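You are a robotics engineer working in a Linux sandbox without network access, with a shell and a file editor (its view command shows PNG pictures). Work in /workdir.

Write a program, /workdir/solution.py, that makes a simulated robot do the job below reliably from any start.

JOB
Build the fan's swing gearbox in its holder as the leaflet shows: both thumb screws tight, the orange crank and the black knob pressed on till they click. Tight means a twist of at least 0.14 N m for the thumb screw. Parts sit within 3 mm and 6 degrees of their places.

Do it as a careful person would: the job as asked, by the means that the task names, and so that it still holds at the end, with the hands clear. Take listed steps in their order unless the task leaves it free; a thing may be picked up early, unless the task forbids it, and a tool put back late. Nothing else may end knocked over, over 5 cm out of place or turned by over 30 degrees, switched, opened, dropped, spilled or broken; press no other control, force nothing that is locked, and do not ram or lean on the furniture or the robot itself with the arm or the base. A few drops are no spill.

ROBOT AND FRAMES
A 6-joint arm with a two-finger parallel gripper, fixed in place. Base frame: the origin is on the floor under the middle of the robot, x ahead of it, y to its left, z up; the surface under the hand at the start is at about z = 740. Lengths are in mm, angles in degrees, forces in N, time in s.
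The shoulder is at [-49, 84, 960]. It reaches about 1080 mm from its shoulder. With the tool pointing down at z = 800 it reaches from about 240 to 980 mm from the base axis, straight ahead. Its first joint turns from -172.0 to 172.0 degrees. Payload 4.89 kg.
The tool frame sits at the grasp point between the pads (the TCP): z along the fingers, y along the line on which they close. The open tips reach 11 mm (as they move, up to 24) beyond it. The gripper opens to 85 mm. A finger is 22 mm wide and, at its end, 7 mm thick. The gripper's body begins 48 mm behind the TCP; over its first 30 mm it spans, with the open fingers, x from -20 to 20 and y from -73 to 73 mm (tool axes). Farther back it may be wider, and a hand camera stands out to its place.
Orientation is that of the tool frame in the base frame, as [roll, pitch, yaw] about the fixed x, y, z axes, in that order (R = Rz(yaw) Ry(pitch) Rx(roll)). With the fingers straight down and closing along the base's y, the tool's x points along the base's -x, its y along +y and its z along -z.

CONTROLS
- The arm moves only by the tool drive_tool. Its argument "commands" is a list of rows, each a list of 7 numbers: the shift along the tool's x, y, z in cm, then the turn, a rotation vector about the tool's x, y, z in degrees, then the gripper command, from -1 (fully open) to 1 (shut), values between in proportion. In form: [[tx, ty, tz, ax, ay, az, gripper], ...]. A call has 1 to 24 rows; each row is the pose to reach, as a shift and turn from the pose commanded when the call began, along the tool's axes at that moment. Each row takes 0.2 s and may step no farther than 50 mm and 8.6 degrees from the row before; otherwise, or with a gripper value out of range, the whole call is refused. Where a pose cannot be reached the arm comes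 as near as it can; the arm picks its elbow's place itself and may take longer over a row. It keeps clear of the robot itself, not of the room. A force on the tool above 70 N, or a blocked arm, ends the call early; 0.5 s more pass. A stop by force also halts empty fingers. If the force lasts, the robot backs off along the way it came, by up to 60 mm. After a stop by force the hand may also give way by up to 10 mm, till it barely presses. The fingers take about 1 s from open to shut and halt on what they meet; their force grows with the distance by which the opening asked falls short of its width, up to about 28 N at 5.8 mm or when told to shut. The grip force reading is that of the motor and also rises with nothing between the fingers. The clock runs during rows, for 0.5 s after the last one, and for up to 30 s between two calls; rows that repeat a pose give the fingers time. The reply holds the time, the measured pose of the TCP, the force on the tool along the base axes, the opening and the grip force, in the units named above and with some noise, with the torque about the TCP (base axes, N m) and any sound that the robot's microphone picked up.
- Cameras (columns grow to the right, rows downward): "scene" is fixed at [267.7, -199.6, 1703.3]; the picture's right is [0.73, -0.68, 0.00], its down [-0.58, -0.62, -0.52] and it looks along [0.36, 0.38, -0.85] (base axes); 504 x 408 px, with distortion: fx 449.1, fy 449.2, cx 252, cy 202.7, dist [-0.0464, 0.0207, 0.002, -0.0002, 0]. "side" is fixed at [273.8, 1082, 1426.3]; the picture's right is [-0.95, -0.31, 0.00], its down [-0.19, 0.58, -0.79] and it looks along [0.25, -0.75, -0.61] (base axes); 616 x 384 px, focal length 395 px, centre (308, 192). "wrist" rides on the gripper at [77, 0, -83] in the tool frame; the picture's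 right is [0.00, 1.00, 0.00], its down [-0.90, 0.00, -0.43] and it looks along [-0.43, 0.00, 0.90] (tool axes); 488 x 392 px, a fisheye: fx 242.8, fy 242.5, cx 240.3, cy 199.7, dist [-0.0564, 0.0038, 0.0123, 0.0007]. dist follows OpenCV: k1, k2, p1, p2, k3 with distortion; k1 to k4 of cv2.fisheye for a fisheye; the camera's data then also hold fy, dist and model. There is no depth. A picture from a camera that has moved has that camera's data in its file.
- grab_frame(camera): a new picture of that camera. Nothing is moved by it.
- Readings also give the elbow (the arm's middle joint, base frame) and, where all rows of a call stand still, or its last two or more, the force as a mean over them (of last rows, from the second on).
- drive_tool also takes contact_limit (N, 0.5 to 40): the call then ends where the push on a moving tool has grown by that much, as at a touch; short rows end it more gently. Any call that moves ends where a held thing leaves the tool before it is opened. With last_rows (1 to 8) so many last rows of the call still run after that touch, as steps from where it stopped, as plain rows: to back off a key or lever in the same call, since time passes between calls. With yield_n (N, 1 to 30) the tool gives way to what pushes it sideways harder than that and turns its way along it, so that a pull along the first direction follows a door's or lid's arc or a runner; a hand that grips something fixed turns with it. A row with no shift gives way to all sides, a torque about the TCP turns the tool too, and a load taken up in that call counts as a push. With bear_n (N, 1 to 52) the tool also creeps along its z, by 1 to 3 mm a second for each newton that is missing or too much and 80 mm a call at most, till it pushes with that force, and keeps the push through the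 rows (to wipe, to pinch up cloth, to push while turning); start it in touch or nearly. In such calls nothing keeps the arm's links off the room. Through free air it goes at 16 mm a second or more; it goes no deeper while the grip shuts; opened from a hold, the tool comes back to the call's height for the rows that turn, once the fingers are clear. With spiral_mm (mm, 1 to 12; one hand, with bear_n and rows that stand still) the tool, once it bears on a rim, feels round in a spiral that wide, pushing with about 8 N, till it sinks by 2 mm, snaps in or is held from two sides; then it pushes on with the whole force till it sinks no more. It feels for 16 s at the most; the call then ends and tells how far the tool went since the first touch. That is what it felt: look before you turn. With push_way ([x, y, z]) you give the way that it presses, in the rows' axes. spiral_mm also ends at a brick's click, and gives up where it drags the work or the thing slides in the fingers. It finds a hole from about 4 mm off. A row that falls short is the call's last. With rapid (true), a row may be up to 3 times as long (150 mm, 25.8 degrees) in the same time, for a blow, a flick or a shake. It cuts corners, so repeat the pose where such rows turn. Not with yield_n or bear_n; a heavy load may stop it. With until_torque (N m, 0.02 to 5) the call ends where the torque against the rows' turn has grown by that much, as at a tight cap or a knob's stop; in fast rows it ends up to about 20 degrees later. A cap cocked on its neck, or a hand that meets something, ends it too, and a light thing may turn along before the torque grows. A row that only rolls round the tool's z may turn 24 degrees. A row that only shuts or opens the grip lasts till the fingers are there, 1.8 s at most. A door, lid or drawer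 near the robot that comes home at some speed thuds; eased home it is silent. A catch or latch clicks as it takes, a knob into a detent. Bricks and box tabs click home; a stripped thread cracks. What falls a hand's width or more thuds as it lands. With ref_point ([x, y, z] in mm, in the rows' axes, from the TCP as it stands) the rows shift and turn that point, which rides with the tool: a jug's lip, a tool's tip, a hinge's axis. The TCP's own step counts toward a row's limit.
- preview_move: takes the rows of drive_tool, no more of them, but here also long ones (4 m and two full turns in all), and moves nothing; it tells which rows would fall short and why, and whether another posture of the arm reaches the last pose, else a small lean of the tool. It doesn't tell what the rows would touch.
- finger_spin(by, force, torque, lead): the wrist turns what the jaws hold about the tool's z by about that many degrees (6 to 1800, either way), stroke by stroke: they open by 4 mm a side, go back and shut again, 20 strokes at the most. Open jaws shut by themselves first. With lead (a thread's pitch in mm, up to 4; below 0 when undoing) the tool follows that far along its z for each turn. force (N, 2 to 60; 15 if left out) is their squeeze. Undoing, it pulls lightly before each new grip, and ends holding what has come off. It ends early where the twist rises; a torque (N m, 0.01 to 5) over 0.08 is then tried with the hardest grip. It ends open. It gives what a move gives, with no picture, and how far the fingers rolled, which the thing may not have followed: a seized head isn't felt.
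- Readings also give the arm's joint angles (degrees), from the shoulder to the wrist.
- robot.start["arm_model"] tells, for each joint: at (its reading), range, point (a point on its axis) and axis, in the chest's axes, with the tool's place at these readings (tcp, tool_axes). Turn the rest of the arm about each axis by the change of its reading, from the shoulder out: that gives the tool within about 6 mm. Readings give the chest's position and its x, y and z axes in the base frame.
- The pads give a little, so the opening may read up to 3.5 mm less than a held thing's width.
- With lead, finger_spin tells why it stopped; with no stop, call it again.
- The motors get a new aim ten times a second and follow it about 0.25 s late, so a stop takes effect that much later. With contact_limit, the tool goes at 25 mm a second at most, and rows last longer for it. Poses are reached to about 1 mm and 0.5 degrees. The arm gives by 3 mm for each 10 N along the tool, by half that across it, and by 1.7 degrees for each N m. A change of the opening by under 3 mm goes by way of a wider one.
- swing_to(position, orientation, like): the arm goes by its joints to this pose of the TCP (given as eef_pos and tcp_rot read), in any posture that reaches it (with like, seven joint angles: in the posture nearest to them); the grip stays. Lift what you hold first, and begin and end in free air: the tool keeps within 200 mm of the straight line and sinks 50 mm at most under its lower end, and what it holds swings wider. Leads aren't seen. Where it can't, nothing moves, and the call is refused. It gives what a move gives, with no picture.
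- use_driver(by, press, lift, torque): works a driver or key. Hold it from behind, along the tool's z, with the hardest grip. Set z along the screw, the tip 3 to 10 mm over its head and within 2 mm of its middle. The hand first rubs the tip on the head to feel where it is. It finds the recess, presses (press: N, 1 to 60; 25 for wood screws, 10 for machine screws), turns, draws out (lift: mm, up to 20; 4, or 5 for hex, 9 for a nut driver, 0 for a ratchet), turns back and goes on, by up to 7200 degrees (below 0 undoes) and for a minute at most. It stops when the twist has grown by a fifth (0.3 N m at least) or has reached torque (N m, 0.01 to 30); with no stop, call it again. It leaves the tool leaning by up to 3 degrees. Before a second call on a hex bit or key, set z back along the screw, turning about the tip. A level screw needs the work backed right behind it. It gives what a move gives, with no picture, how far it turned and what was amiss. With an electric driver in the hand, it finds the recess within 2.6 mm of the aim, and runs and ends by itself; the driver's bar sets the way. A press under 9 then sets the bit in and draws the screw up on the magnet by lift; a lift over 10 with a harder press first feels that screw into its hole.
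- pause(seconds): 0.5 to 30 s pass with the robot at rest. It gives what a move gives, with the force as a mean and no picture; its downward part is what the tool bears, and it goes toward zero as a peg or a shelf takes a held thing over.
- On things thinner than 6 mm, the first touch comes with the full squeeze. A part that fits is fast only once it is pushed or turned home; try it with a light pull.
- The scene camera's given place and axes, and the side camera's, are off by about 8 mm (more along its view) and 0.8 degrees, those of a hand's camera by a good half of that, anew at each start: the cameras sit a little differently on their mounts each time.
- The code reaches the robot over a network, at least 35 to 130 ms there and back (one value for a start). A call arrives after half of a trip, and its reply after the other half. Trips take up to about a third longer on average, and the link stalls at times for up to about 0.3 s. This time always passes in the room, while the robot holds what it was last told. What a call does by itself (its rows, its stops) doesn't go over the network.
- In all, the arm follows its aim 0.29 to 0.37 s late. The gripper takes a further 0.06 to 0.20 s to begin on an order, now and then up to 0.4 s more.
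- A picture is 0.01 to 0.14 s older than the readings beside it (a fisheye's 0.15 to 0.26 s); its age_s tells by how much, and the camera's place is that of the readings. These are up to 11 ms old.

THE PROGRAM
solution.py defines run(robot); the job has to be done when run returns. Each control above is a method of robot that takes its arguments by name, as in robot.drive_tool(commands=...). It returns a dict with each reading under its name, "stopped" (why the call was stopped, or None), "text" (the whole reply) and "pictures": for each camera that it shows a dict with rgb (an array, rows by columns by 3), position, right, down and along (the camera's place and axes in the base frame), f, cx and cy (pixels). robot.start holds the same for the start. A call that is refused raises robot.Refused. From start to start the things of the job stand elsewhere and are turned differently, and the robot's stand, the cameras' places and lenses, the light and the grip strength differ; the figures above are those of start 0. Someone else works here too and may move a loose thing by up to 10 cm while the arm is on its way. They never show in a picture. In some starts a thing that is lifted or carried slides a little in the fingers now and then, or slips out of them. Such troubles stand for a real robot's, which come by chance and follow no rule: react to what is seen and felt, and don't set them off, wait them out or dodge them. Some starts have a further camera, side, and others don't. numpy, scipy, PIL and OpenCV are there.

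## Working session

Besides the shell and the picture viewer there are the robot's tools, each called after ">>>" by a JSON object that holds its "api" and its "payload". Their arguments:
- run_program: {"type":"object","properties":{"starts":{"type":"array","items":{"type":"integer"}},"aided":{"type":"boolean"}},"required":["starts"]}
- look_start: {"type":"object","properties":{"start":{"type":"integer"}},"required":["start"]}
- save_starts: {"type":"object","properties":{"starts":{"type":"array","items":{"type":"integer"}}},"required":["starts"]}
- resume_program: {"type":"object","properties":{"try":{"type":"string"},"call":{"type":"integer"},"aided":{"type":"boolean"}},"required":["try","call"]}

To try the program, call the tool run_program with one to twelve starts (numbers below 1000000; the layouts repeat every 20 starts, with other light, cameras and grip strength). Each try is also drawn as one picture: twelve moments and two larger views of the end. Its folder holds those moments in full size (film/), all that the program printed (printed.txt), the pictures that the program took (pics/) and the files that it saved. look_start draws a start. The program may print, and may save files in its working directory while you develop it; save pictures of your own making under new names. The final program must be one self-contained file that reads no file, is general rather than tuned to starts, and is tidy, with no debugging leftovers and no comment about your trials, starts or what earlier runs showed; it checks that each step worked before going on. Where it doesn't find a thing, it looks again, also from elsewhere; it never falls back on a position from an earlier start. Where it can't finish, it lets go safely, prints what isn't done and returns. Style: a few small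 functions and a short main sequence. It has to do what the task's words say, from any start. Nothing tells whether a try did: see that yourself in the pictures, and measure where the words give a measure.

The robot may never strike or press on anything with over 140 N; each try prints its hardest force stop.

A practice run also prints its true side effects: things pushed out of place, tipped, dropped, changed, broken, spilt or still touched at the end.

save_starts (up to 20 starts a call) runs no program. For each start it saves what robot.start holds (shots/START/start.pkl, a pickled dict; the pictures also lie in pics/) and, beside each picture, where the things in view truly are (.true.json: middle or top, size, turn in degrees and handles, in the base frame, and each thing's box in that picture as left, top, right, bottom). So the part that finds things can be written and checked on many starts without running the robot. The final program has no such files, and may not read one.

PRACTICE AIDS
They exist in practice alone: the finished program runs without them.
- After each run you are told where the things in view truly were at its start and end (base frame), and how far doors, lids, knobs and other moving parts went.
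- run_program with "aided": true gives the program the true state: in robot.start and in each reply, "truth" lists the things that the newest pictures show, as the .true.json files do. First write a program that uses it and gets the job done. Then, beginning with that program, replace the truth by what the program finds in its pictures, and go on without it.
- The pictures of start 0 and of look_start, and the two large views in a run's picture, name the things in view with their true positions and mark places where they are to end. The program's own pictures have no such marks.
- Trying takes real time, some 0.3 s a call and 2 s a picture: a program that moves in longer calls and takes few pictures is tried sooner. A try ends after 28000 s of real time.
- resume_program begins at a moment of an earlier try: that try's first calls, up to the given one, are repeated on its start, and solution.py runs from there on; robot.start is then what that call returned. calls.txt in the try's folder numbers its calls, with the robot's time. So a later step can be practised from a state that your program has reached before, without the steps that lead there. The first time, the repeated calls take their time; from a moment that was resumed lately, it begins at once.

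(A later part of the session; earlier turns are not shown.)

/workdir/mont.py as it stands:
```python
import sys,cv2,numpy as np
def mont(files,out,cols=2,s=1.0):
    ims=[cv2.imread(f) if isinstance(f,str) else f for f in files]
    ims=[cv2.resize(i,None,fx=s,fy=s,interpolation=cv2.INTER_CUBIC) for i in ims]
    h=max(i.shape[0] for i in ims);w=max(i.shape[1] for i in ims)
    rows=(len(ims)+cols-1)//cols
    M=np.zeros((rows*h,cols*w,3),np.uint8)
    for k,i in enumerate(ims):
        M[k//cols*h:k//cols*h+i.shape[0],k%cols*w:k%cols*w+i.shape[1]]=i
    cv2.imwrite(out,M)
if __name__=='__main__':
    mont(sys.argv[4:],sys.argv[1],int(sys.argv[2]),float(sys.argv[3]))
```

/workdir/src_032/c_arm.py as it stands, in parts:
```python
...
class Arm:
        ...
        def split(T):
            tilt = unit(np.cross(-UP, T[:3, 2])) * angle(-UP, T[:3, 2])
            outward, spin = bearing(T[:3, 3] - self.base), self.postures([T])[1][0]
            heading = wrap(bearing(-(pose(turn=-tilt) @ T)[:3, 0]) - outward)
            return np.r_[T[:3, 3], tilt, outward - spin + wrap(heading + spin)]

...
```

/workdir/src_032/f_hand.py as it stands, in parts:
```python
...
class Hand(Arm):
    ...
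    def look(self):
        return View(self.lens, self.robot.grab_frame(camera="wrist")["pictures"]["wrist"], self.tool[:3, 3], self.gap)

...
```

>>> {"api": "run_program", "payload": {"starts": [1086,1060,301,302,303,304,307,309,310,312,313,319]}}

```text
start 1086: the program ran to its end; ended at 1155 s after 498 calls; force stops 0; side effects: none; picture: runs/038_start1086/film.png
truly, at the start (base frame, mm): gear case middle [571.0, 423.0, 759.0], turned 5.0 degrees; brass bush middle [674.0, 353.0, 746.0], turned 147.0 degrees; brass bush middle [383.0, 376.0, 746.0], turned -124.0 degrees; worm saddle middle [388.0, 304.0, 750.0], turned -150.0 degrees; worm saddle middle [497.0, 586.0, 750.0], turned 72.0 degrees; large gear middle [774.0, 238.0, 767.0], turned 86.0 degrees; clutch spindle middle [700.0, 30.0, 780.0], turned -90.0 degrees; worm wheel middle [446.0, 175.0, 743.0], turned -25.0 degrees; clutch collar middle [512.0, -92.0, 743.0], turned 94.0 degrees; gear sleeve middle [581.0, -10.0, 747.0], turned 26.0 degrees; worm shaft middle [660.0, 591.0, 756.0], turned -90.0 degrees; gearbox cover middle [828.0, 599.0, 746.0], turned -91.0 degrees; thumb screw middle [786.0, 182.0, 755.0], turned 81.0 degrees; thumb screw middle [586.0, 101.0, 755.0], turned -108.0 degrees; pull knob middle [515.0, 335.0, 751.0], turned 62.0 degrees; swing crank middle [423.0, 97.0, 749.0], turned -53.0 degrees
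truly, at the end (base frame, mm): gear case middle [613.0, 250.0, 769.0], turned -90.0 degrees; worm saddle middle [583.0, 281.0, 778.0], turned -90.0 degrees; worm saddle middle [636.0, 281.0, 778.0], turned 90.0 degrees; large gear middle [611.0, 234.0, 783.0], turned 90.0 degrees; clutch spindle middle [610.0, 260.0, 787.0], turned -81.0 degrees; worm wheel middle [610.0, 261.0, 776.0], turned 9.0 degrees; worm shaft middle [608.0, 281.0, 776.0], turned -90.0 degrees; gearbox cover middle [611.0, 250.0, 794.0], turned -90.0 degrees; thumb screw middle [610.0, 301.0, 794.0], turned 60.0 degrees; thumb screw middle [610.0, 199.0, 794.0], turned -155.0 degrees; pull knob middle [610.0, 260.0, 819.0], turned 56.0 degrees; swing crank middle [611.0, 234.0, 809.0], turned -89.0 degrees; leaflet middle [938.0, 280.0, 873.0], turned -92.0 degrees
Trying to fit the large gear: it slipped out of the fingers.

start 1060: the program ran to its end; ended at 1058 s after 475 calls; force stops 0; side effects: none; picture: runs/038_start1060/film.png
truly, at the start (base frame, mm): gear case middle [441.0, 519.0, 759.0], turned 128.0 degrees; brass bush middle [723.0, 156.0, 746.0], turned -82.0 degrees; brass bush middle [361.0, 199.0, 746.0], turned -68.0 degrees; worm saddle middle [612.0, 528.0, 750.0], turned -69.0 degrees; worm saddle middle [587.0, 616.0, 750.0], turned -35.0 degrees; large gear middle [498.0, 225.0, 767.0], turned 86.0 degrees; clutch spindle middle [700.0, 30.0, 780.0], turned -90.0 degrees; worm wheel middle [834.0, 76.0, 743.0], turned 34.0 degrees; clutch collar middle [610.0, 377.0, 743.0], turned -71.0 degrees; gear sleeve middle [772.0, -116.0, 747.0], turned 51.0 degrees; worm shaft middle [660.0, 591.0, 756.0], turned -90.0 degrees; gearbox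 cover middle [547.0, 687.0, 746.0], turned -168.0 degrees; thumb screw middle [466.0, 47.0, 755.0], turned 175.0 degrees; thumb screw middle [625.0, -7.0, 755.0], turned -27.0 degrees; pull knob middle [470.0, 329.0, 751.0], turned -22.0 degrees; swing crank middle [492.0, 158.0, 749.0], turned 53.0 degrees
truly, at the end (base frame, mm): gear case middle [613.0, 250.0, 769.0], turned -90.0 degrees; worm saddle middle [583.0, 280.0, 778.0], turned -89.0 degrees; worm saddle middle [636.0, 281.0, 778.0], turned 90.0 degrees; large gear middle [611.0, 234.0, 783.0], turned 87.0 degrees; clutch spindle middle [610.0, 260.0, 787.0], turned -93.0 degrees; worm wheel middle [610.0, 260.0, 776.0], turned 36.0 degrees; clutch collar middle [610.0, 260.0, 783.0], turned -48.0 degrees; worm shaft middle [608.0, 281.0, 776.0], turned -89.0 degrees; gearbox cover middle [611.0, 250.0, 794.0], turned -90.0 degrees; thumb screw middle [610.0, 301.0, 794.0], turned 134.0 degrees; thumb screw middle [611.0, 199.0, 794.0], turned -67.0 degrees; pull knob middle [610.0, 260.0, 819.0], turned -26.0 degrees; swing crank middle [611.0, 234.0, 809.0], turned -90.0 degrees; leaflet middle [891.0, 355.0, 873.0], turned -93.0 degrees
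Trying to fit the large gear: it slipped out of the fingers.

start 301: the program ran to its end; ended at 1095 s after 472 calls; force stops 0; side effects: none; picture: runs/038_start301/film.png
truly, at the start (base frame, mm): gear case middle [24.0, 570.0, 759.0], turned -66.0 degrees; brass bush middle [367.0, 787.0, 746.0], turned -17.0 degrees; brass bush middle [6.0, 887.0, 746.0], turned -71.0 degrees; worm saddle middle [282.0, 903.0, 750.0], turned 105.0 degrees; worm saddle middle [128.0, 747.0, 750.0], turned -56.0 degrees; large gear middle [380.0, 421.0, 767.0], turned 64.0 degrees; clutch spindle middle [474.0, 587.0, 780.0], turned -45.0 degrees; worm wheel middle [233.0, 560.0, 743.0], turned -66.0 degrees; clutch collar middle [426.0, 380.0, 743.0], turned 64.0 degrees; gear sleeve middle [462.0, 471.0, 747.0], turned -55.0 degrees; worm shaft middle [49.0, 955.0, 756.0], turned -45.0 degrees; gearbox cover middle [213.0, 859.0, 756.0], turned 143.0 degrees; thumb screw middle [348.0, 656.0, 755.0], turned 104.0 degrees; thumb screw middle [342.0, 491.0, 755.0], turned -23.0 degrees; pull knob middle [370.0, 735.0, 751.0], turned -70.0 degrees; swing crank middle [262.0, 388.0, 749.0], turned -89.0 degrees
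truly, at the end (base frame, mm): gear case middle [257.0, 681.0, 769.0], turned -45.0 degrees; brass bush middle [267.0, 667.0, 760.0], turned -1.0 degrees; brass bush middle [248.0, 686.0, 760.0], turned -75.0 degrees; worm saddle middle [214.0, 681.0, 778.0], turned 135.0 degrees; worm saddle middle [252.0, 719.0, 778.0], turned -45.0 degrees; large gear middle [267.0, 668.0, 783.0], turned 72.0 degrees; clutch spindle middle [248.0, 686.0, 787.0], turned -37.0 degrees; worm wheel middle [248.0, 686.0, 776.0], turned -20.0 degrees; clutch collar middle [248.0, 686.0, 783.0], turned 23.0 degrees; gear sleeve middle [267.0, 667.0, 779.0], turned -103.0 degrees; worm shaft middle [233.0, 699.0, 776.0], turned -45.0 degrees; gearbox cover middle [255.0, 679.0, 794.0], turned -45.0 degrees; thumb screw middle [291.0, 643.0, 794.0], turned 55.0 degrees; thumb screw middle [218.0, 715.0, 794.0], turned -12.0 degrees; pull knob middle [248.0, 686.0, 819.0], turned -75.0 degrees; swing crank middle [267.0, 667.0, 809.0], turned -45.0 degrees
Trying to fit the thumb screw: it is not where it was seen.

start 302: the program ran to its end; ended at 1042 s after 478 calls; force stops 0; side effects: none; picture: runs/038_start302/film.png
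truly, at the start (base frame, mm): gear case middle [-19.0, 670.0, 759.0], turned -10.0 degrees; brass bush middle [190.0, 779.0, 746.0], turned -74.0 degrees; brass bush middle [151.0, 648.0, 746.0], turned -29.0 degrees; worm saddle middle [229.0, 451.0, 750.0], turned 111.0 degrees; worm saddle middle [197.0, 474.0, 750.0], turned 94.0 degrees; large gear middle [336.0, 465.0, 767.0], turned -138.0 degrees; clutch spindle middle [545.0, 516.0, 780.0], turned -45.0 degrees; worm wheel middle [443.0, 435.0, 743.0], turned -160.0 degrees; clutch collar middle [507.0, 630.0, 743.0], turned 173.0 degrees; gear sleeve middle [686.0, 430.0, 747.0], turned 122.0 degrees; worm shaft middle [120.0, 884.0, 756.0], turned -45.0 degrees; gearbox cover middle [212.0, 809.0, 755.0], turned 154.0 degrees; thumb screw middle [346.0, 384.0, 755.0], turned 171.0 degrees; thumb screw middle [441.0, 511.0, 755.0], turned -53.0 degrees; pull knob middle [560.0, 412.0, 751.0], turned -20.0 degrees; swing crank middle [443.0, 359.0, 749.0], turned 120.0 degrees
truly, at the end (base frame, mm): gear case middle [327.0, 610.0, 769.0], turned -45.0 degrees; brass bush middle [318.0, 616.0, 760.0], turned -37.0 degrees; worm saddle middle [322.0, 648.0, 778.0], turned 135.0 degrees; worm saddle middle [285.0, 611.0, 778.0], turned 135.0 degrees; large gear middle [337.0, 597.0, 783.0], turned -144.0 degrees; clutch spindle middle [318.0, 615.0, 787.0], turned -34.0 degrees; worm wheel middle [318.0, 615.0, 776.0], turned -102.0 degrees; clutch collar middle [318.0, 615.0, 783.0], turned -150.0 degrees; gear sleeve middle [337.0, 597.0, 779.0], turned 87.0 degrees; gearbox cover middle [326.0, 608.0, 794.0], turned -45.0 degrees; thumb screw middle [289.0, 644.0, 794.0], turned 133.0 degrees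; thumb screw middle [361.0, 572.0, 794.0], turned -128.0 degrees; pull knob middle [318.0, 615.0, 819.0], turned -19.0 degrees; swing crank middle [337.0, 597.0, 809.0], turned -45.0 degrees; leaflet middle [470.0, 884.0, 873.0], turned -44.0 degrees

start 303: the program ran to its end; ended at 1111 s after 487 calls; force stops 0; side effects: none; picture: runs/038_start303/film.png
truly, at the start (base frame, mm): gear case middle [195.0, 564.0, 759.0], turned -111.0 degrees; brass bush middle [253.0, 633.0, 746.0], turned -112.0 degrees; brass bush middle [174.0, 791.0, 746.0], turned 99.0 degrees; worm saddle middle [113.0, 815.0, 750.0], turned 25.0 degrees; worm saddle middle [88.0, 772.0, 750.0], turned -114.0 degrees; large gear middle [323.0, 707.0, 777.0], turned 56.0 degrees; clutch spindle middle [580.0, 551.0, 780.0], turned -45.0 degrees; worm wheel middle [450.0, 734.0, 743.0], turned -19.0 degrees; clutch collar middle [284.0, 716.0, 743.0], turned -144.0 degrees; gear sleeve middle [389.0, 516.0, 747.0], turned -23.0 degrees; worm shaft middle [155.0, 920.0, 756.0], turned -45.0 degrees; gearbox cover middle [385.0, 781.0, 746.0], turned -134.0 degrees; thumb screw middle [473.0, 549.0, 755.0], turned -171.0 degrees; thumb screw middle [527.0, 671.0, 755.0], turned 168.0 degrees; pull knob middle [450.0, 462.0, 751.0], turned 87.0 degrees; swing crank middle [383.0, 445.0, 749.0], turned 97.0 degrees
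truly, at the end (base frame, mm): gear case middle [363.0, 646.0, 769.0], turned -45.0 degrees; brass bush middle [373.0, 632.0, 760.0], turned -83.0 degrees; brass bush middle [354.0, 651.0, 760.0], turned 98.0 degrees; worm saddle middle [321.0, 646.0, 778.0], turned 135.0 degrees; worm saddle middle [358.0, 684.0, 778.0], turned -45.0 degrees; large gear middle [373.0, 632.0, 783.0], turned 11.0 degrees; clutch spindle middle [354.0, 650.0, 787.0], turned -48.0 degrees; worm wheel middle [354.0, 650.0, 776.0], turned 12.0 degrees; clutch collar middle [354.0, 651.0, 783.0], turned -168.0 degrees; gear sleeve middle [373.0, 632.0, 779.0], turned 36.0 degrees; worm shaft middle [339.0, 664.0, 776.0], turned -45.0 degrees; gearbox cover middle [361.0, 644.0, 794.0], turned -45.0 degrees; thumb screw middle [397.0, 608.0, 794.0], turned 155.0 degrees; thumb screw middle [325.0, 680.0, 794.0], turned 125.0 degrees; pull knob middle [354.0, 651.0, 819.0], turned 83.0 degrees; swing crank middle [373.0, 632.0, 809.0], turned -45.0 degrees
Trying to fit the worm saddle: it slipped out of the fingers.
Trying to fit the worm saddle: it slipped out of the fingers.

start 304: the program ran to its end; ended at 1126 s after 482 calls; force stops 0; side effects: none; picture: runs/038_start304/film.png
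truly, at the start (base frame, mm): gear case middle [242.0, 718.0, 759.0], turned -160.0 degrees; brass bush middle [88.0, 893.0, 746.0], turned 171.0 degrees; brass bush middle [158.0, 891.0, 746.0], turned 138.0 degrees; worm saddle middle [387.0, 559.0, 750.0], turned 115.0 degrees; worm saddle middle [184.0, 797.0, 750.0], turned -100.0 degrees; large gear middle [604.0, 472.0, 767.0], turned 95.0 degrees; clutch spindle middle [651.0, 622.0, 780.0], turned -45.0 degrees; worm wheel middle [578.0, 797.0, 743.0], turned 52.0 degrees; clutch collar middle [817.0, 632.0, 743.0], turned 12.0 degrees; gear sleeve middle [574.0, 402.0, 747.0], turned 85.0 degrees; worm shaft middle [226.0, 990.0, 756.0], turned -45.0 degrees; gearbox cover middle [362.0, 819.0, 752.0], turned 99.0 degrees; thumb screw middle [455.0, 624.0, 755.0], turned 23.0 degrees; thumb screw middle [591.0, 642.0, 760.0], turned -145.0 degrees; pull knob middle [551.0, 603.0, 751.0], turned -150.0 degrees; swing crank middle [557.0, 545.0, 749.0], turned -81.0 degrees
truly, at the end (base frame, mm): gear case middle [434.0, 716.0, 769.0], turned -45.0 degrees; brass bush middle [425.0, 721.0, 760.0], turned 171.0 degrees; brass bush middle [443.0, 703.0, 760.0], turned 175.0 degrees; worm saddle middle [391.0, 716.0, 778.0], turned 135.0 degrees; worm saddle middle [428.0, 754.0, 778.0], turned -45.0 degrees; large gear middle [443.0, 703.0, 783.0], turned 114.0 degrees; clutch spindle middle [425.0, 721.0, 787.0], turned -40.0 degrees; worm wheel middle [424.0, 721.0, 776.0], turned 84.0 degrees; worm shaft middle [409.0, 734.0, 776.0], turned -45.0 degrees; gearbox cover middle [432.0, 714.0, 794.0], turned -45.0 degrees; thumb screw middle [468.0, 678.0, 794.0], turned -12.0 degrees; thumb screw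 middle [395.0, 750.0, 794.0], turned 179.0 degrees; pull knob middle [425.0, 721.0, 819.0], turned -145.0 degrees; swing crank middle [443.0, 702.0, 809.0], turned -44.0 degrees; leaflet middle [605.0, 1012.0, 873.0], turned -51.0 degrees
Trying to fit the worm shaft: the fingers didn't close on it.

start 307: the program ran to its end; ended at 1075 s after 489 calls; force stops 0; side effects: none; picture: runs/038_start307/film.png
truly, at the start (base frame, mm): gear case middle [504.0, 543.0, 759.0], turned 160.0 degrees; brass bush middle [567.0, 147.0, 746.0], turned 36.0 degrees; brass bush middle [411.0, 249.0, 746.0], turned -86.0 degrees; worm saddle middle [586.0, 421.0, 750.0], turned 108.0 degrees; worm saddle middle [659.0, 744.0, 750.0], turned 16.0 degrees; large gear middle [556.0, -48.0, 767.0], turned -116.0 degrees; clutch spindle middle [700.0, 80.0, 780.0], turned -90.0 degrees; worm wheel middle [725.0, 395.0, 743.0], turned -95.0 degrees; clutch collar middle [624.0, 438.0, 743.0], turned 22.0 degrees; gear sleeve middle [408.0, 155.0, 747.0], turned 7.0 degrees; worm shaft middle [660.0, 641.0, 756.0], turned -90.0 degrees; gearbox cover middle [724.0, 274.0, 746.0], turned -2.0 degrees; thumb screw middle [516.0, 205.0, 755.0], turned 3.0 degrees; thumb screw middle [484.0, 156.0, 755.0], turned 134.0 degrees; pull knob middle [524.0, 408.0, 751.0], turned 130.0 degrees; swing crank middle [608.0, 82.0, 749.0], turned 31.0 degrees
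truly, at the end (base frame, mm): gear case middle [613.0, 300.0, 769.0], turned -90.0 degrees; brass bush middle [610.0, 309.0, 760.0], turned 35.0 degrees; brass bush middle [610.0, 283.0, 760.0], turned -63.0 degrees; worm saddle middle [637.0, 330.0, 778.0], turned 90.0 degrees; worm saddle middle [584.0, 330.0, 778.0], turned 90.0 degrees; large gear middle [610.0, 283.0, 783.0], turned -127.0 degrees; clutch spindle middle [610.0, 309.0, 787.0], turned -82.0 degrees; worm wheel middle [610.0, 309.0, 776.0], turned -86.0 degrees; clutch collar middle [610.0, 309.0, 783.0], turned 61.0 degrees; gear sleeve middle [610.0, 283.0, 779.0], turned 69.0 degrees; worm shaft middle [610.0, 330.0, 776.0], turned -90.0 degrees; gearbox cover middle [610.0, 300.0, 794.0], turned -90.0 degrees; thumb screw middle [610.0, 351.0, 794.0], turned -25.0 degrees; thumb screw middle [610.0, 249.0, 794.0], turned 85.0 degrees; pull knob middle [610.0, 309.0, 819.0], turned 130.0 degrees; swing crank middle [610.0, 283.0, 809.0], turned -91.0 degrees
Trying to fit the brass bush: it is not where it was seen.

start 309: the program ran to its end; ended at 1213 s after 530 calls; force stops 0; side effects: none; picture: runs/038_start309/film.png
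truly, at the start (base frame, mm): gear case middle [607.0, 737.0, 759.0], turned 162.0 degrees; brass bush middle [871.0, 422.0, 746.0], turned 116.0 degrees; brass bush middle [625.0, 294.0, 746.0], turned 24.0 degrees; worm saddle middle [571.0, 515.0, 750.0], turned 169.0 degrees; worm saddle middle [896.0, 662.0, 750.0], turned -144.0 degrees; large gear middle [662.0, 71.0, 767.0], turned 31.0 degrees; clutch spindle middle [800.0, 130.0, 780.0], turned -90.0 degrees; worm wheel middle [821.0, 301.0, 743.0], turned -166.0 degrees; clutch collar middle [732.0, 188.0, 743.0], turned -117.0 degrees; gear sleeve middle [863.0, 119.0, 747.0], turned 100.0 degrees; worm shaft middle [760.0, 691.0, 756.0], turned -90.0 degrees; gearbox cover middle [534.0, 327.0, 746.0], turned -107.0 degrees; thumb screw middle [676.0, 202.0, 755.0], turned -132.0 degrees; thumb screw middle [879.0, 154.0, 755.0], turned 8.0 degrees; pull knob middle [607.0, 59.0, 751.0], turned 174.0 degrees; swing crank middle [500.0, 111.0, 749.0], turned 18.0 degrees
truly, at the end (base frame, mm): gear case middle [713.0, 350.0, 769.0], turned -90.0 degrees; worm saddle middle [683.0, 380.0, 778.0], turned -90.0 degrees; large gear middle [711.0, 333.0, 783.0], turned 33.0 degrees; clutch spindle middle [710.0, 360.0, 787.0], turned -92.0 degrees; worm wheel middle [710.0, 360.0, 776.0], turned -115.0 degrees; worm shaft middle [710.0, 381.0, 776.0], turned -90.0 degrees; gearbox cover middle [711.0, 350.0, 794.0], turned -90.0 degrees; thumb screw middle [710.0, 299.0, 794.0], turned -179.0 degrees; thumb screw middle [710.0, 401.0, 794.0], turned -22.0 degrees; pull knob middle [710.0, 360.0, 819.0], turned 91.0 degrees; swing crank middle [711.0, 333.0, 809.0], turned -86.0 degrees; leaflet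 middle [1035.0, 416.0, 873.0], turned -85.0 degrees
Trying to fit the gear case: it slipped out of the fingers.
Trying to fit the brass bush: the fingers didn't close on it.
Trying to fit the pull knob: it slipped out of the fingers.

start 310: the program ran to its end; ended at 1157 s after 491 calls; force stops 0; side effects: none; picture: runs/038_start310/film.png
truly, at the start (base frame, mm): gear case middle [131.0, 715.0, 759.0], turned -156.0 degrees; brass bush middle [456.0, 542.0, 746.0], turned 160.0 degrees; brass bush middle [40.0, 902.0, 746.0], turned -119.0 degrees; worm saddle middle [134.0, 873.0, 750.0], turned -95.0 degrees; worm saddle middle [23.0, 862.0, 750.0], turned -156.0 degrees; large gear middle [314.0, 483.0, 767.0], turned 137.0 degrees; clutch spindle middle [545.0, 587.0, 780.0], turned -45.0 degrees; worm wheel middle [179.0, 609.0, 743.0], turned 119.0 degrees; clutch collar middle [560.0, 666.0, 743.0], turned 123.0 degrees; gear sleeve middle [448.0, 491.0, 747.0], turned -122.0 degrees; worm shaft middle [120.0, 955.0, 756.0], turned -45.0 degrees; gearbox cover middle [388.0, 758.0, 752.0], turned 43.0 degrees; thumb screw middle [688.0, 548.0, 755.0], turned 98.0 degrees; thumb screw middle [430.0, 459.0, 755.0], turned -53.0 degrees; pull knob middle [436.0, 701.0, 751.0], turned 56.0 degrees; swing crank middle [223.0, 477.0, 749.0], turned -31.0 degrees
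truly, at the end (base frame, mm): gear case middle [328.0, 681.0, 769.0], turned -45.0 degrees; brass bush middle [337.0, 667.0, 760.0], turned -93.0 degrees; worm saddle middle [285.0, 681.0, 778.0], turned -44.0 degrees; worm saddle middle [322.0, 719.0, 778.0], turned -44.0 degrees; large gear middle [337.0, 667.0, 783.0], turned 149.0 degrees; clutch spindle middle [318.0, 686.0, 787.0], turned -41.0 degrees; worm wheel middle [318.0, 686.0, 776.0], turned 161.0 degrees; clutch collar middle [318.0, 686.0, 783.0], turned 173.0 degrees; worm shaft middle [303.0, 700.0, 776.0], turned -45.0 degrees; gearbox cover middle [325.0, 679.0, 794.0], turned -45.0 degrees; thumb screw middle [289.0, 715.0, 794.0], turned 65.0 degrees; thumb screw middle [362.0, 643.0, 794.0], turned -79.0 degrees; pull knob middle [318.0, 686.0, 819.0], turned 55.0 degrees; swing crank middle [337.0, 667.0, 809.0], turned -44.0 degrees; leaflet middle [536.0, 899.0, 873.0], turned -46.0 degrees
Trying to fit the gear case: it slipped out of the fingers.
Trying to fit the large gear: it slipped out of the fingers.

start 312: the program ran to its end; ended at 1305 s after 547 calls; force stops 0; side effects: none; picture: runs/038_start312/film.png
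truly, at the start (base frame, mm): gear case middle [120.0, 638.0, 759.0], turned -139.0 degrees; brass bush middle [198.0, 746.0, 746.0], turned -64.0 degrees; brass bush middle [446.0, 818.0, 746.0], turned 162.0 degrees; worm saddle middle [67.0, 984.0, 750.0], turned 126.0 degrees; worm saddle middle [362.0, 932.0, 750.0], turned 32.0 degrees; large gear middle [309.0, 620.0, 767.0], turned 111.0 degrees; clutch spindle middle [580.0, 622.0, 780.0], turned -45.0 degrees; worm wheel middle [342.0, 482.0, 743.0], turned 97.0 degrees; clutch collar middle [406.0, 590.0, 743.0], turned 19.0 degrees; gear sleeve middle [646.0, 501.0, 747.0], turned 51.0 degrees; worm shaft middle [155.0, 990.0, 756.0], turned -45.0 degrees; gearbox cover middle [-32.0, 722.0, 746.0], turned -19.0 degrees; thumb screw middle [501.0, 468.0, 755.0], turned -60.0 degrees; thumb screw middle [354.0, 398.0, 755.0], turned 66.0 degrees; pull knob middle [276.0, 790.0, 751.0], turned -125.0 degrees; swing crank middle [395.0, 860.0, 749.0], turned 43.0 degrees
truly, at the end (base frame, mm): gear case middle [363.0, 716.0, 769.0], turned -45.0 degrees; worm saddle middle [321.0, 716.0, 778.0], turned 135.0 degrees; large gear middle [373.0, 703.0, 783.0], turned 106.0 degrees; worm wheel middle [355.0, 721.0, 776.0], turned 139.0 degrees; worm shaft middle [340.0, 735.0, 776.0], turned -44.0 degrees; gearbox cover middle [361.0, 714.0, 794.0], turned -45.0 degrees; thumb screw middle [325.0, 750.0, 794.0], turned -100.0 degrees; thumb screw middle [397.0, 678.0, 794.0], turned 32.0 degrees; pull knob middle [354.0, 721.0, 819.0], turned -133.0 degrees; swing crank middle [373.0, 702.0, 809.0], turned -44.0 degrees; leaflet middle [626.0, 885.0, 873.0], turned -49.0 degrees
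Trying to fit the worm shaft: it slipped out of the fingers.
Trying to fit the worm shaft: the fingers didn't close on it.
Trying to fit the worm shaft: the fingers didn't close on it.
Trying to fit the worm shaft: the fingers didn't close on it.
Trying to fit the thumb screw: it slipped out of the fingers.

start 313: the program ran to its end; ended at 1216 s after 557 calls; force stops 0; side effects: none; picture: runs/038_start313/film.png
truly, at the start (base frame, mm): gear case middle [506.0, 402.0, 759.0], turned -41.0 degrees; brass bush middle [454.0, 261.0, 746.0], turned -109.0 degrees; brass bush middle [841.0, 536.0, 746.0], turned 50.0 degrees; worm saddle middle [507.0, 690.0, 750.0], turned 79.0 degrees; worm saddle middle [461.0, 513.0, 750.0], turned -110.0 degrees; large gear middle [553.0, 43.0, 767.0], turned 89.0 degrees; clutch spindle middle [750.0, 80.0, 780.0], turned -90.0 degrees; worm wheel middle [648.0, -53.0, 743.0], turned 66.0 degrees; clutch collar middle [742.0, 365.0, 743.0], turned 84.0 degrees; gear sleeve middle [605.0, -75.0, 747.0], turned 176.0 degrees; worm shaft middle [710.0, 641.0, 756.0], turned -90.0 degrees; gearbox cover middle [636.0, 493.0, 746.0], turned -102.0 degrees; thumb screw middle [826.0, 252.0, 755.0], turned -103.0 degrees; thumb screw middle [834.0, 131.0, 755.0], turned -110.0 degrees; pull knob middle [784.0, 351.0, 751.0], turned -93.0 degrees; swing crank middle [660.0, 175.0, 749.0], turned -151.0 degrees
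truly, at the end (base frame, mm): gear case middle [663.0, 300.0, 769.0], turned -90.0 degrees; brass bush middle [660.0, 310.0, 760.0], turned -122.0 degrees; worm saddle middle [633.0, 331.0, 778.0], turned -90.0 degrees; large gear middle [661.0, 284.0, 783.0], turned 100.0 degrees; clutch spindle middle [660.0, 310.0, 787.0], turned 166.0 degrees; worm wheel middle [660.0, 310.0, 776.0], turned 44.0 degrees; clutch collar middle [660.0, 310.0, 783.0], turned 128.0 degrees; gear sleeve middle [661.0, 284.0, 779.0], turned 132.0 degrees; worm shaft middle [660.0, 331.0, 776.0], turned -90.0 degrees; gearbox cover middle [660.0, 300.0, 794.0], turned -90.0 degrees; thumb screw middle [660.0, 351.0, 794.0], turned -145.0 degrees; thumb screw middle [660.0, 249.0, 794.0], turned -156.0 degrees; pull knob middle [661.0, 310.0, 819.0], turned -93.0 degrees; swing crank middle [661.0, 284.0, 809.0], turned -90.0 degrees; leaflet middle [968.0, 418.0, 873.0], turned -89.0 degrees
Trying to fit the clutch spindle: it doesn't go in.

start 319: the program ran to its end; ended at 1046 s after 475 calls; force stops 0; side effects: none; picture: runs/038_start319/film.png
truly, at the start (base frame, mm): gear case middle [694.0, 803.0, 759.0], turned 159.0 degrees; brass bush middle [651.0, 200.0, 746.0], turned 176.0 degrees; brass bush middle [783.0, 383.0, 746.0], turned -91.0 degrees; worm saddle middle [458.0, 730.0, 750.0], turned -89.0 degrees; worm saddle middle [640.0, 475.0, 750.0], turned -134.0 degrees; large gear middle [565.0, 521.0, 767.0], turned -126.0 degrees; clutch spindle middle [750.0, 130.0, 780.0], turned -90.0 degrees; worm wheel middle [539.0, 273.0, 743.0], turned -121.0 degrees; clutch collar middle [799.0, 336.0, 743.0], turned -175.0 degrees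; gear sleeve middle [571.0, 418.0, 747.0], turned 109.0 degrees; worm shaft middle [710.0, 691.0, 756.0], turned -90.0 degrees; gearbox cover middle [768.0, 496.0, 754.0], turned 88.0 degrees; thumb screw middle [737.0, 301.0, 755.0], turned -49.0 degrees; thumb screw middle [560.0, 215.0, 755.0], turned -158.0 degrees; pull knob middle [475.0, 2.0, 751.0], turned 70.0 degrees; swing crank middle [479.0, 385.0, 749.0], turned -120.0 degrees
truly, at the end (base frame, mm): gear case middle [663.0, 350.0, 769.0], turned -90.0 degrees; brass bush middle [660.0, 360.0, 760.0], turned -179.0 degrees; brass bush middle [660.0, 334.0, 760.0], turned -55.0 degrees; worm saddle middle [633.0, 381.0, 778.0], turned -90.0 degrees; worm saddle middle [686.0, 381.0, 778.0], turned -90.0 degrees; large gear middle [660.0, 334.0, 783.0], turned -128.0 degrees; clutch spindle middle [660.0, 360.0, 787.0], turned -89.0 degrees; worm wheel middle [660.0, 361.0, 776.0], turned -88.0 degrees; clutch collar middle [660.0, 361.0, 783.0], turned 119.0 degrees; gear sleeve middle [661.0, 334.0, 779.0], turned 150.0 degrees; worm shaft middle [659.0, 381.0, 776.0], turned -90.0 degrees; gearbox cover middle [660.0, 350.0, 794.0], turned -90.0 degrees; thumb screw middle [660.0, 299.0, 794.0], turned -94.0 degrees; thumb screw middle [660.0, 401.0, 794.0], turned -69.0 degrees; pull knob middle [660.0, 360.0, 819.0], turned 75.0 degrees; swing crank middle [660.0, 334.0, 809.0], turned -90.0 degrees
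```

```bash
cd /workdir && python inner.py 038 301:255:679:-45 302:325:608:-45 303:361:644:-45 304:431:714:-45 307:610:300:-90 309:710:350:-90 310:325:679:-45 312:361:714:-45 313:660:300:-90 319:660:350:-90 1086:610:250:-90 1060:610:250:-90; cp v/a.png v/inner.png; python - <<'EOF'
import cv2,glob,numpy as np
from mont import mont
ims=[]
for s in (309,310):
    F=sorted(glob.glob(f'runs/038_start{s}/pics/*_wrist.png'),key=lambda f:int(f.split('/')[-1].split('_')[0]))
    for k in (23,24,25,26):
        im=cv2.resize(cv2.imread(F[k]),None,fx=.7,fy=.7,interpolation=cv2.INTER_AREA); cv2.putText(im,f'{s} {k}',(4,18),0,.6,(255,255,255),2); ims.append(im)
mont(ims,'v/a.png',4)
EOF
for s in 309 310; do awk 'NR>=46 && NR<=60' runs/038_start$s/calls.txt | tr '\n' ';' | sed 's/drive_tool/d/g; s/grab_frame/G/g; s/  */ /g'; echo; done
```

```text
46 134.2 s G;47 137.5 s d;48 139.7 s d;49 141.8 s d;50 141.8 s G;51 146.8 s d;52 148.7 s d;53 152.4 s d;54 152.5 s G;55 155.0 s d;56 155.0 s G;57 187.5 s d;58 187.6 s G;59 190.0 s d;60 190.1 s G;
46 137.3 s d;47 139.4 s d;48 141.6 s d;49 141.7 s G;50 146.1 s d;51 148.3 s d;52 151.9 s d;53 152.0 s G;54 154.6 s d;55 154.7 s G;56 188.0 s d;57 188.1 s G;58 190.7 s d;59 190.8 s G;60 215.3 s d;
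```

View /workdir/v/inner.png

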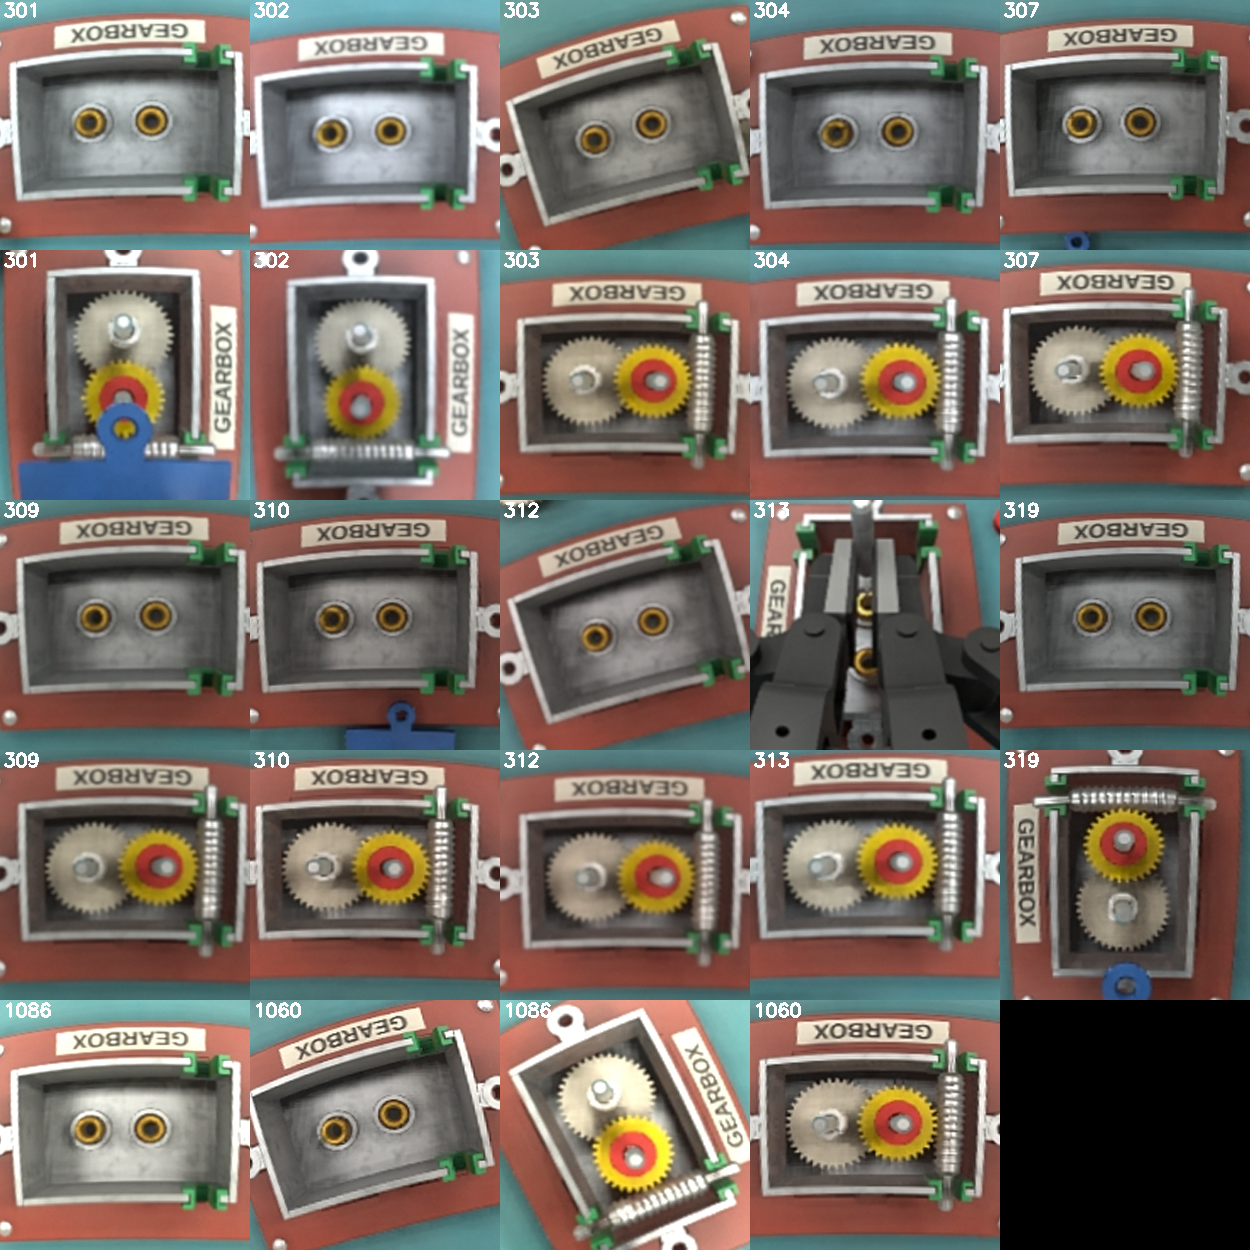

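View /workdir/v/a.png

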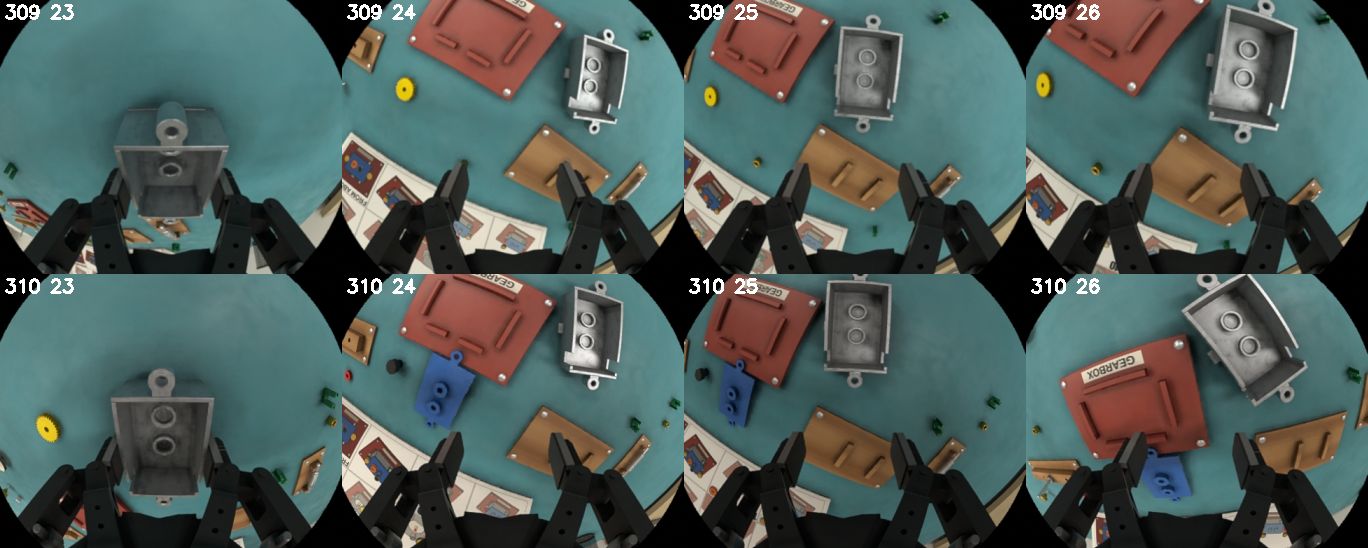

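```bash
cd /workdir && python - <<'EOF'
import cv2,glob,numpy as np
from mont import mont
ims=[]
F=sorted(glob.glob(f'runs/038_start312/pics/*_wrist.png'),key=lambda f:int(f.split('/')[-1].split('_')[0]))
for k in range(85,103):
    im=cv2.resize(cv2.imread(F[k])[20:330,85:395],(240,240),interpolation=cv2.INTER_AREA); cv2.putText(im,f'{k}',(4,18),0,.6,(255,255,255),2); ims.append(im)
mont(ims,'v/a.png',6)
EOF
cat runs/038_start*/printed.txt | sed 's/.*: //' | sort | uniq -c; cmp solution.py sol_032.py && cmp solution.py runs/038_start312/solution.py && echo same; grep -nE "open\(|pickle|truth|start [0-9]|trial" solution.py
```

```text
      1 it doesn't go in.
      2 it is not where it was seen.
     10 it slipped out of the fingers.
      5 the fingers didn't close on it.
same
```

View /workdir/v/a.png

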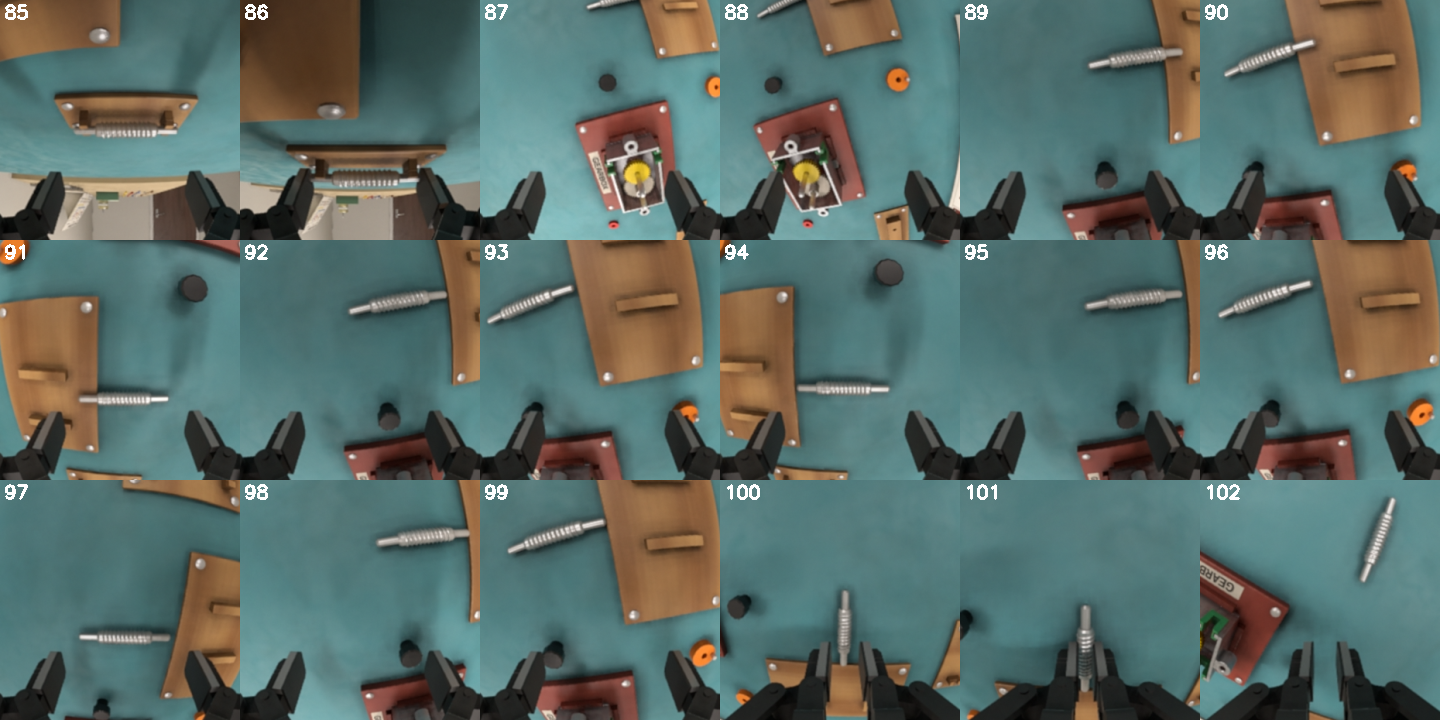

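View /workdir/runs/038_start312/film.png

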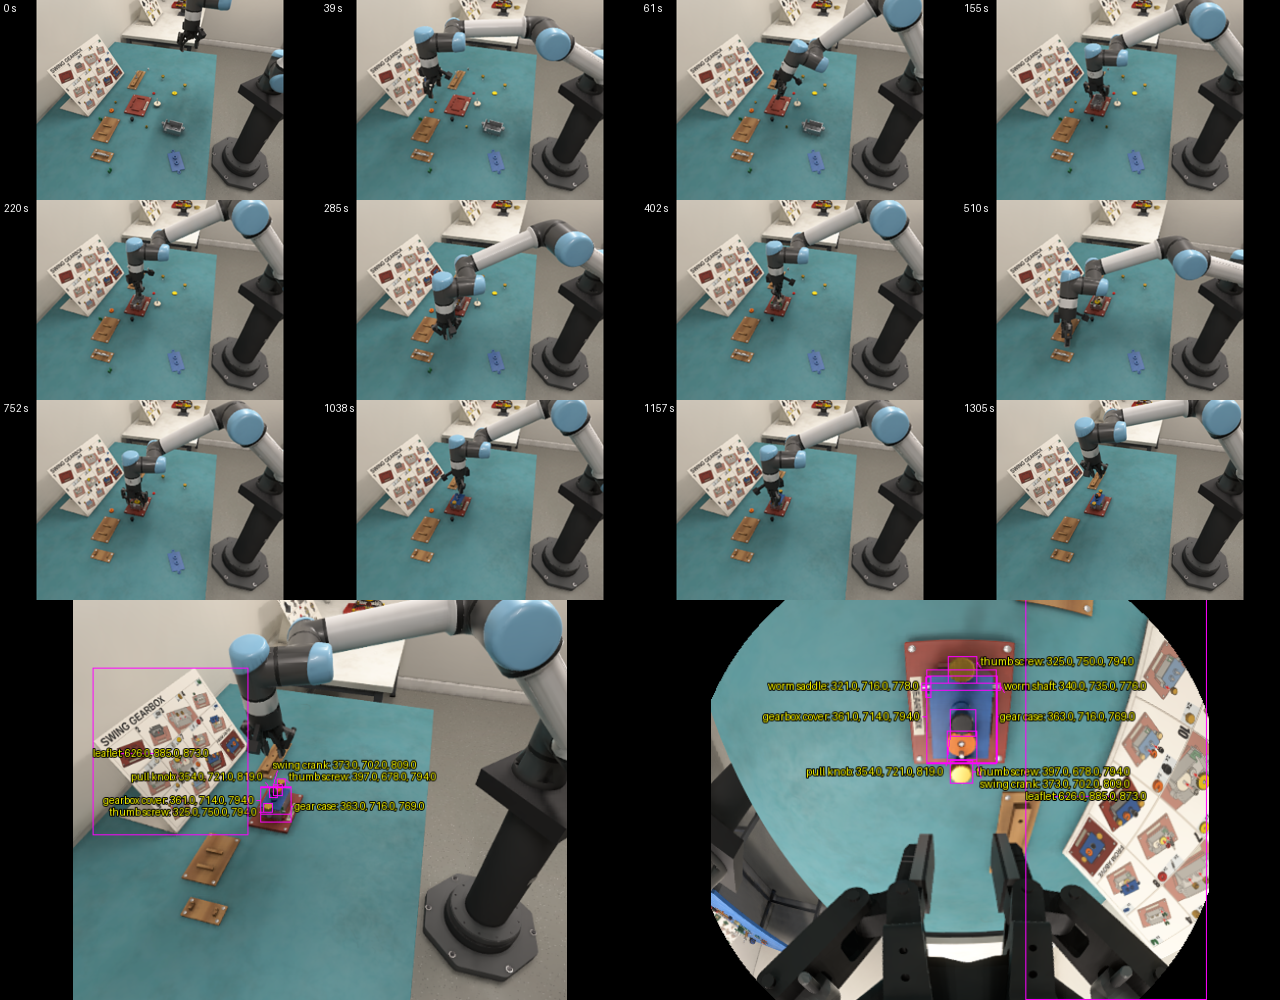

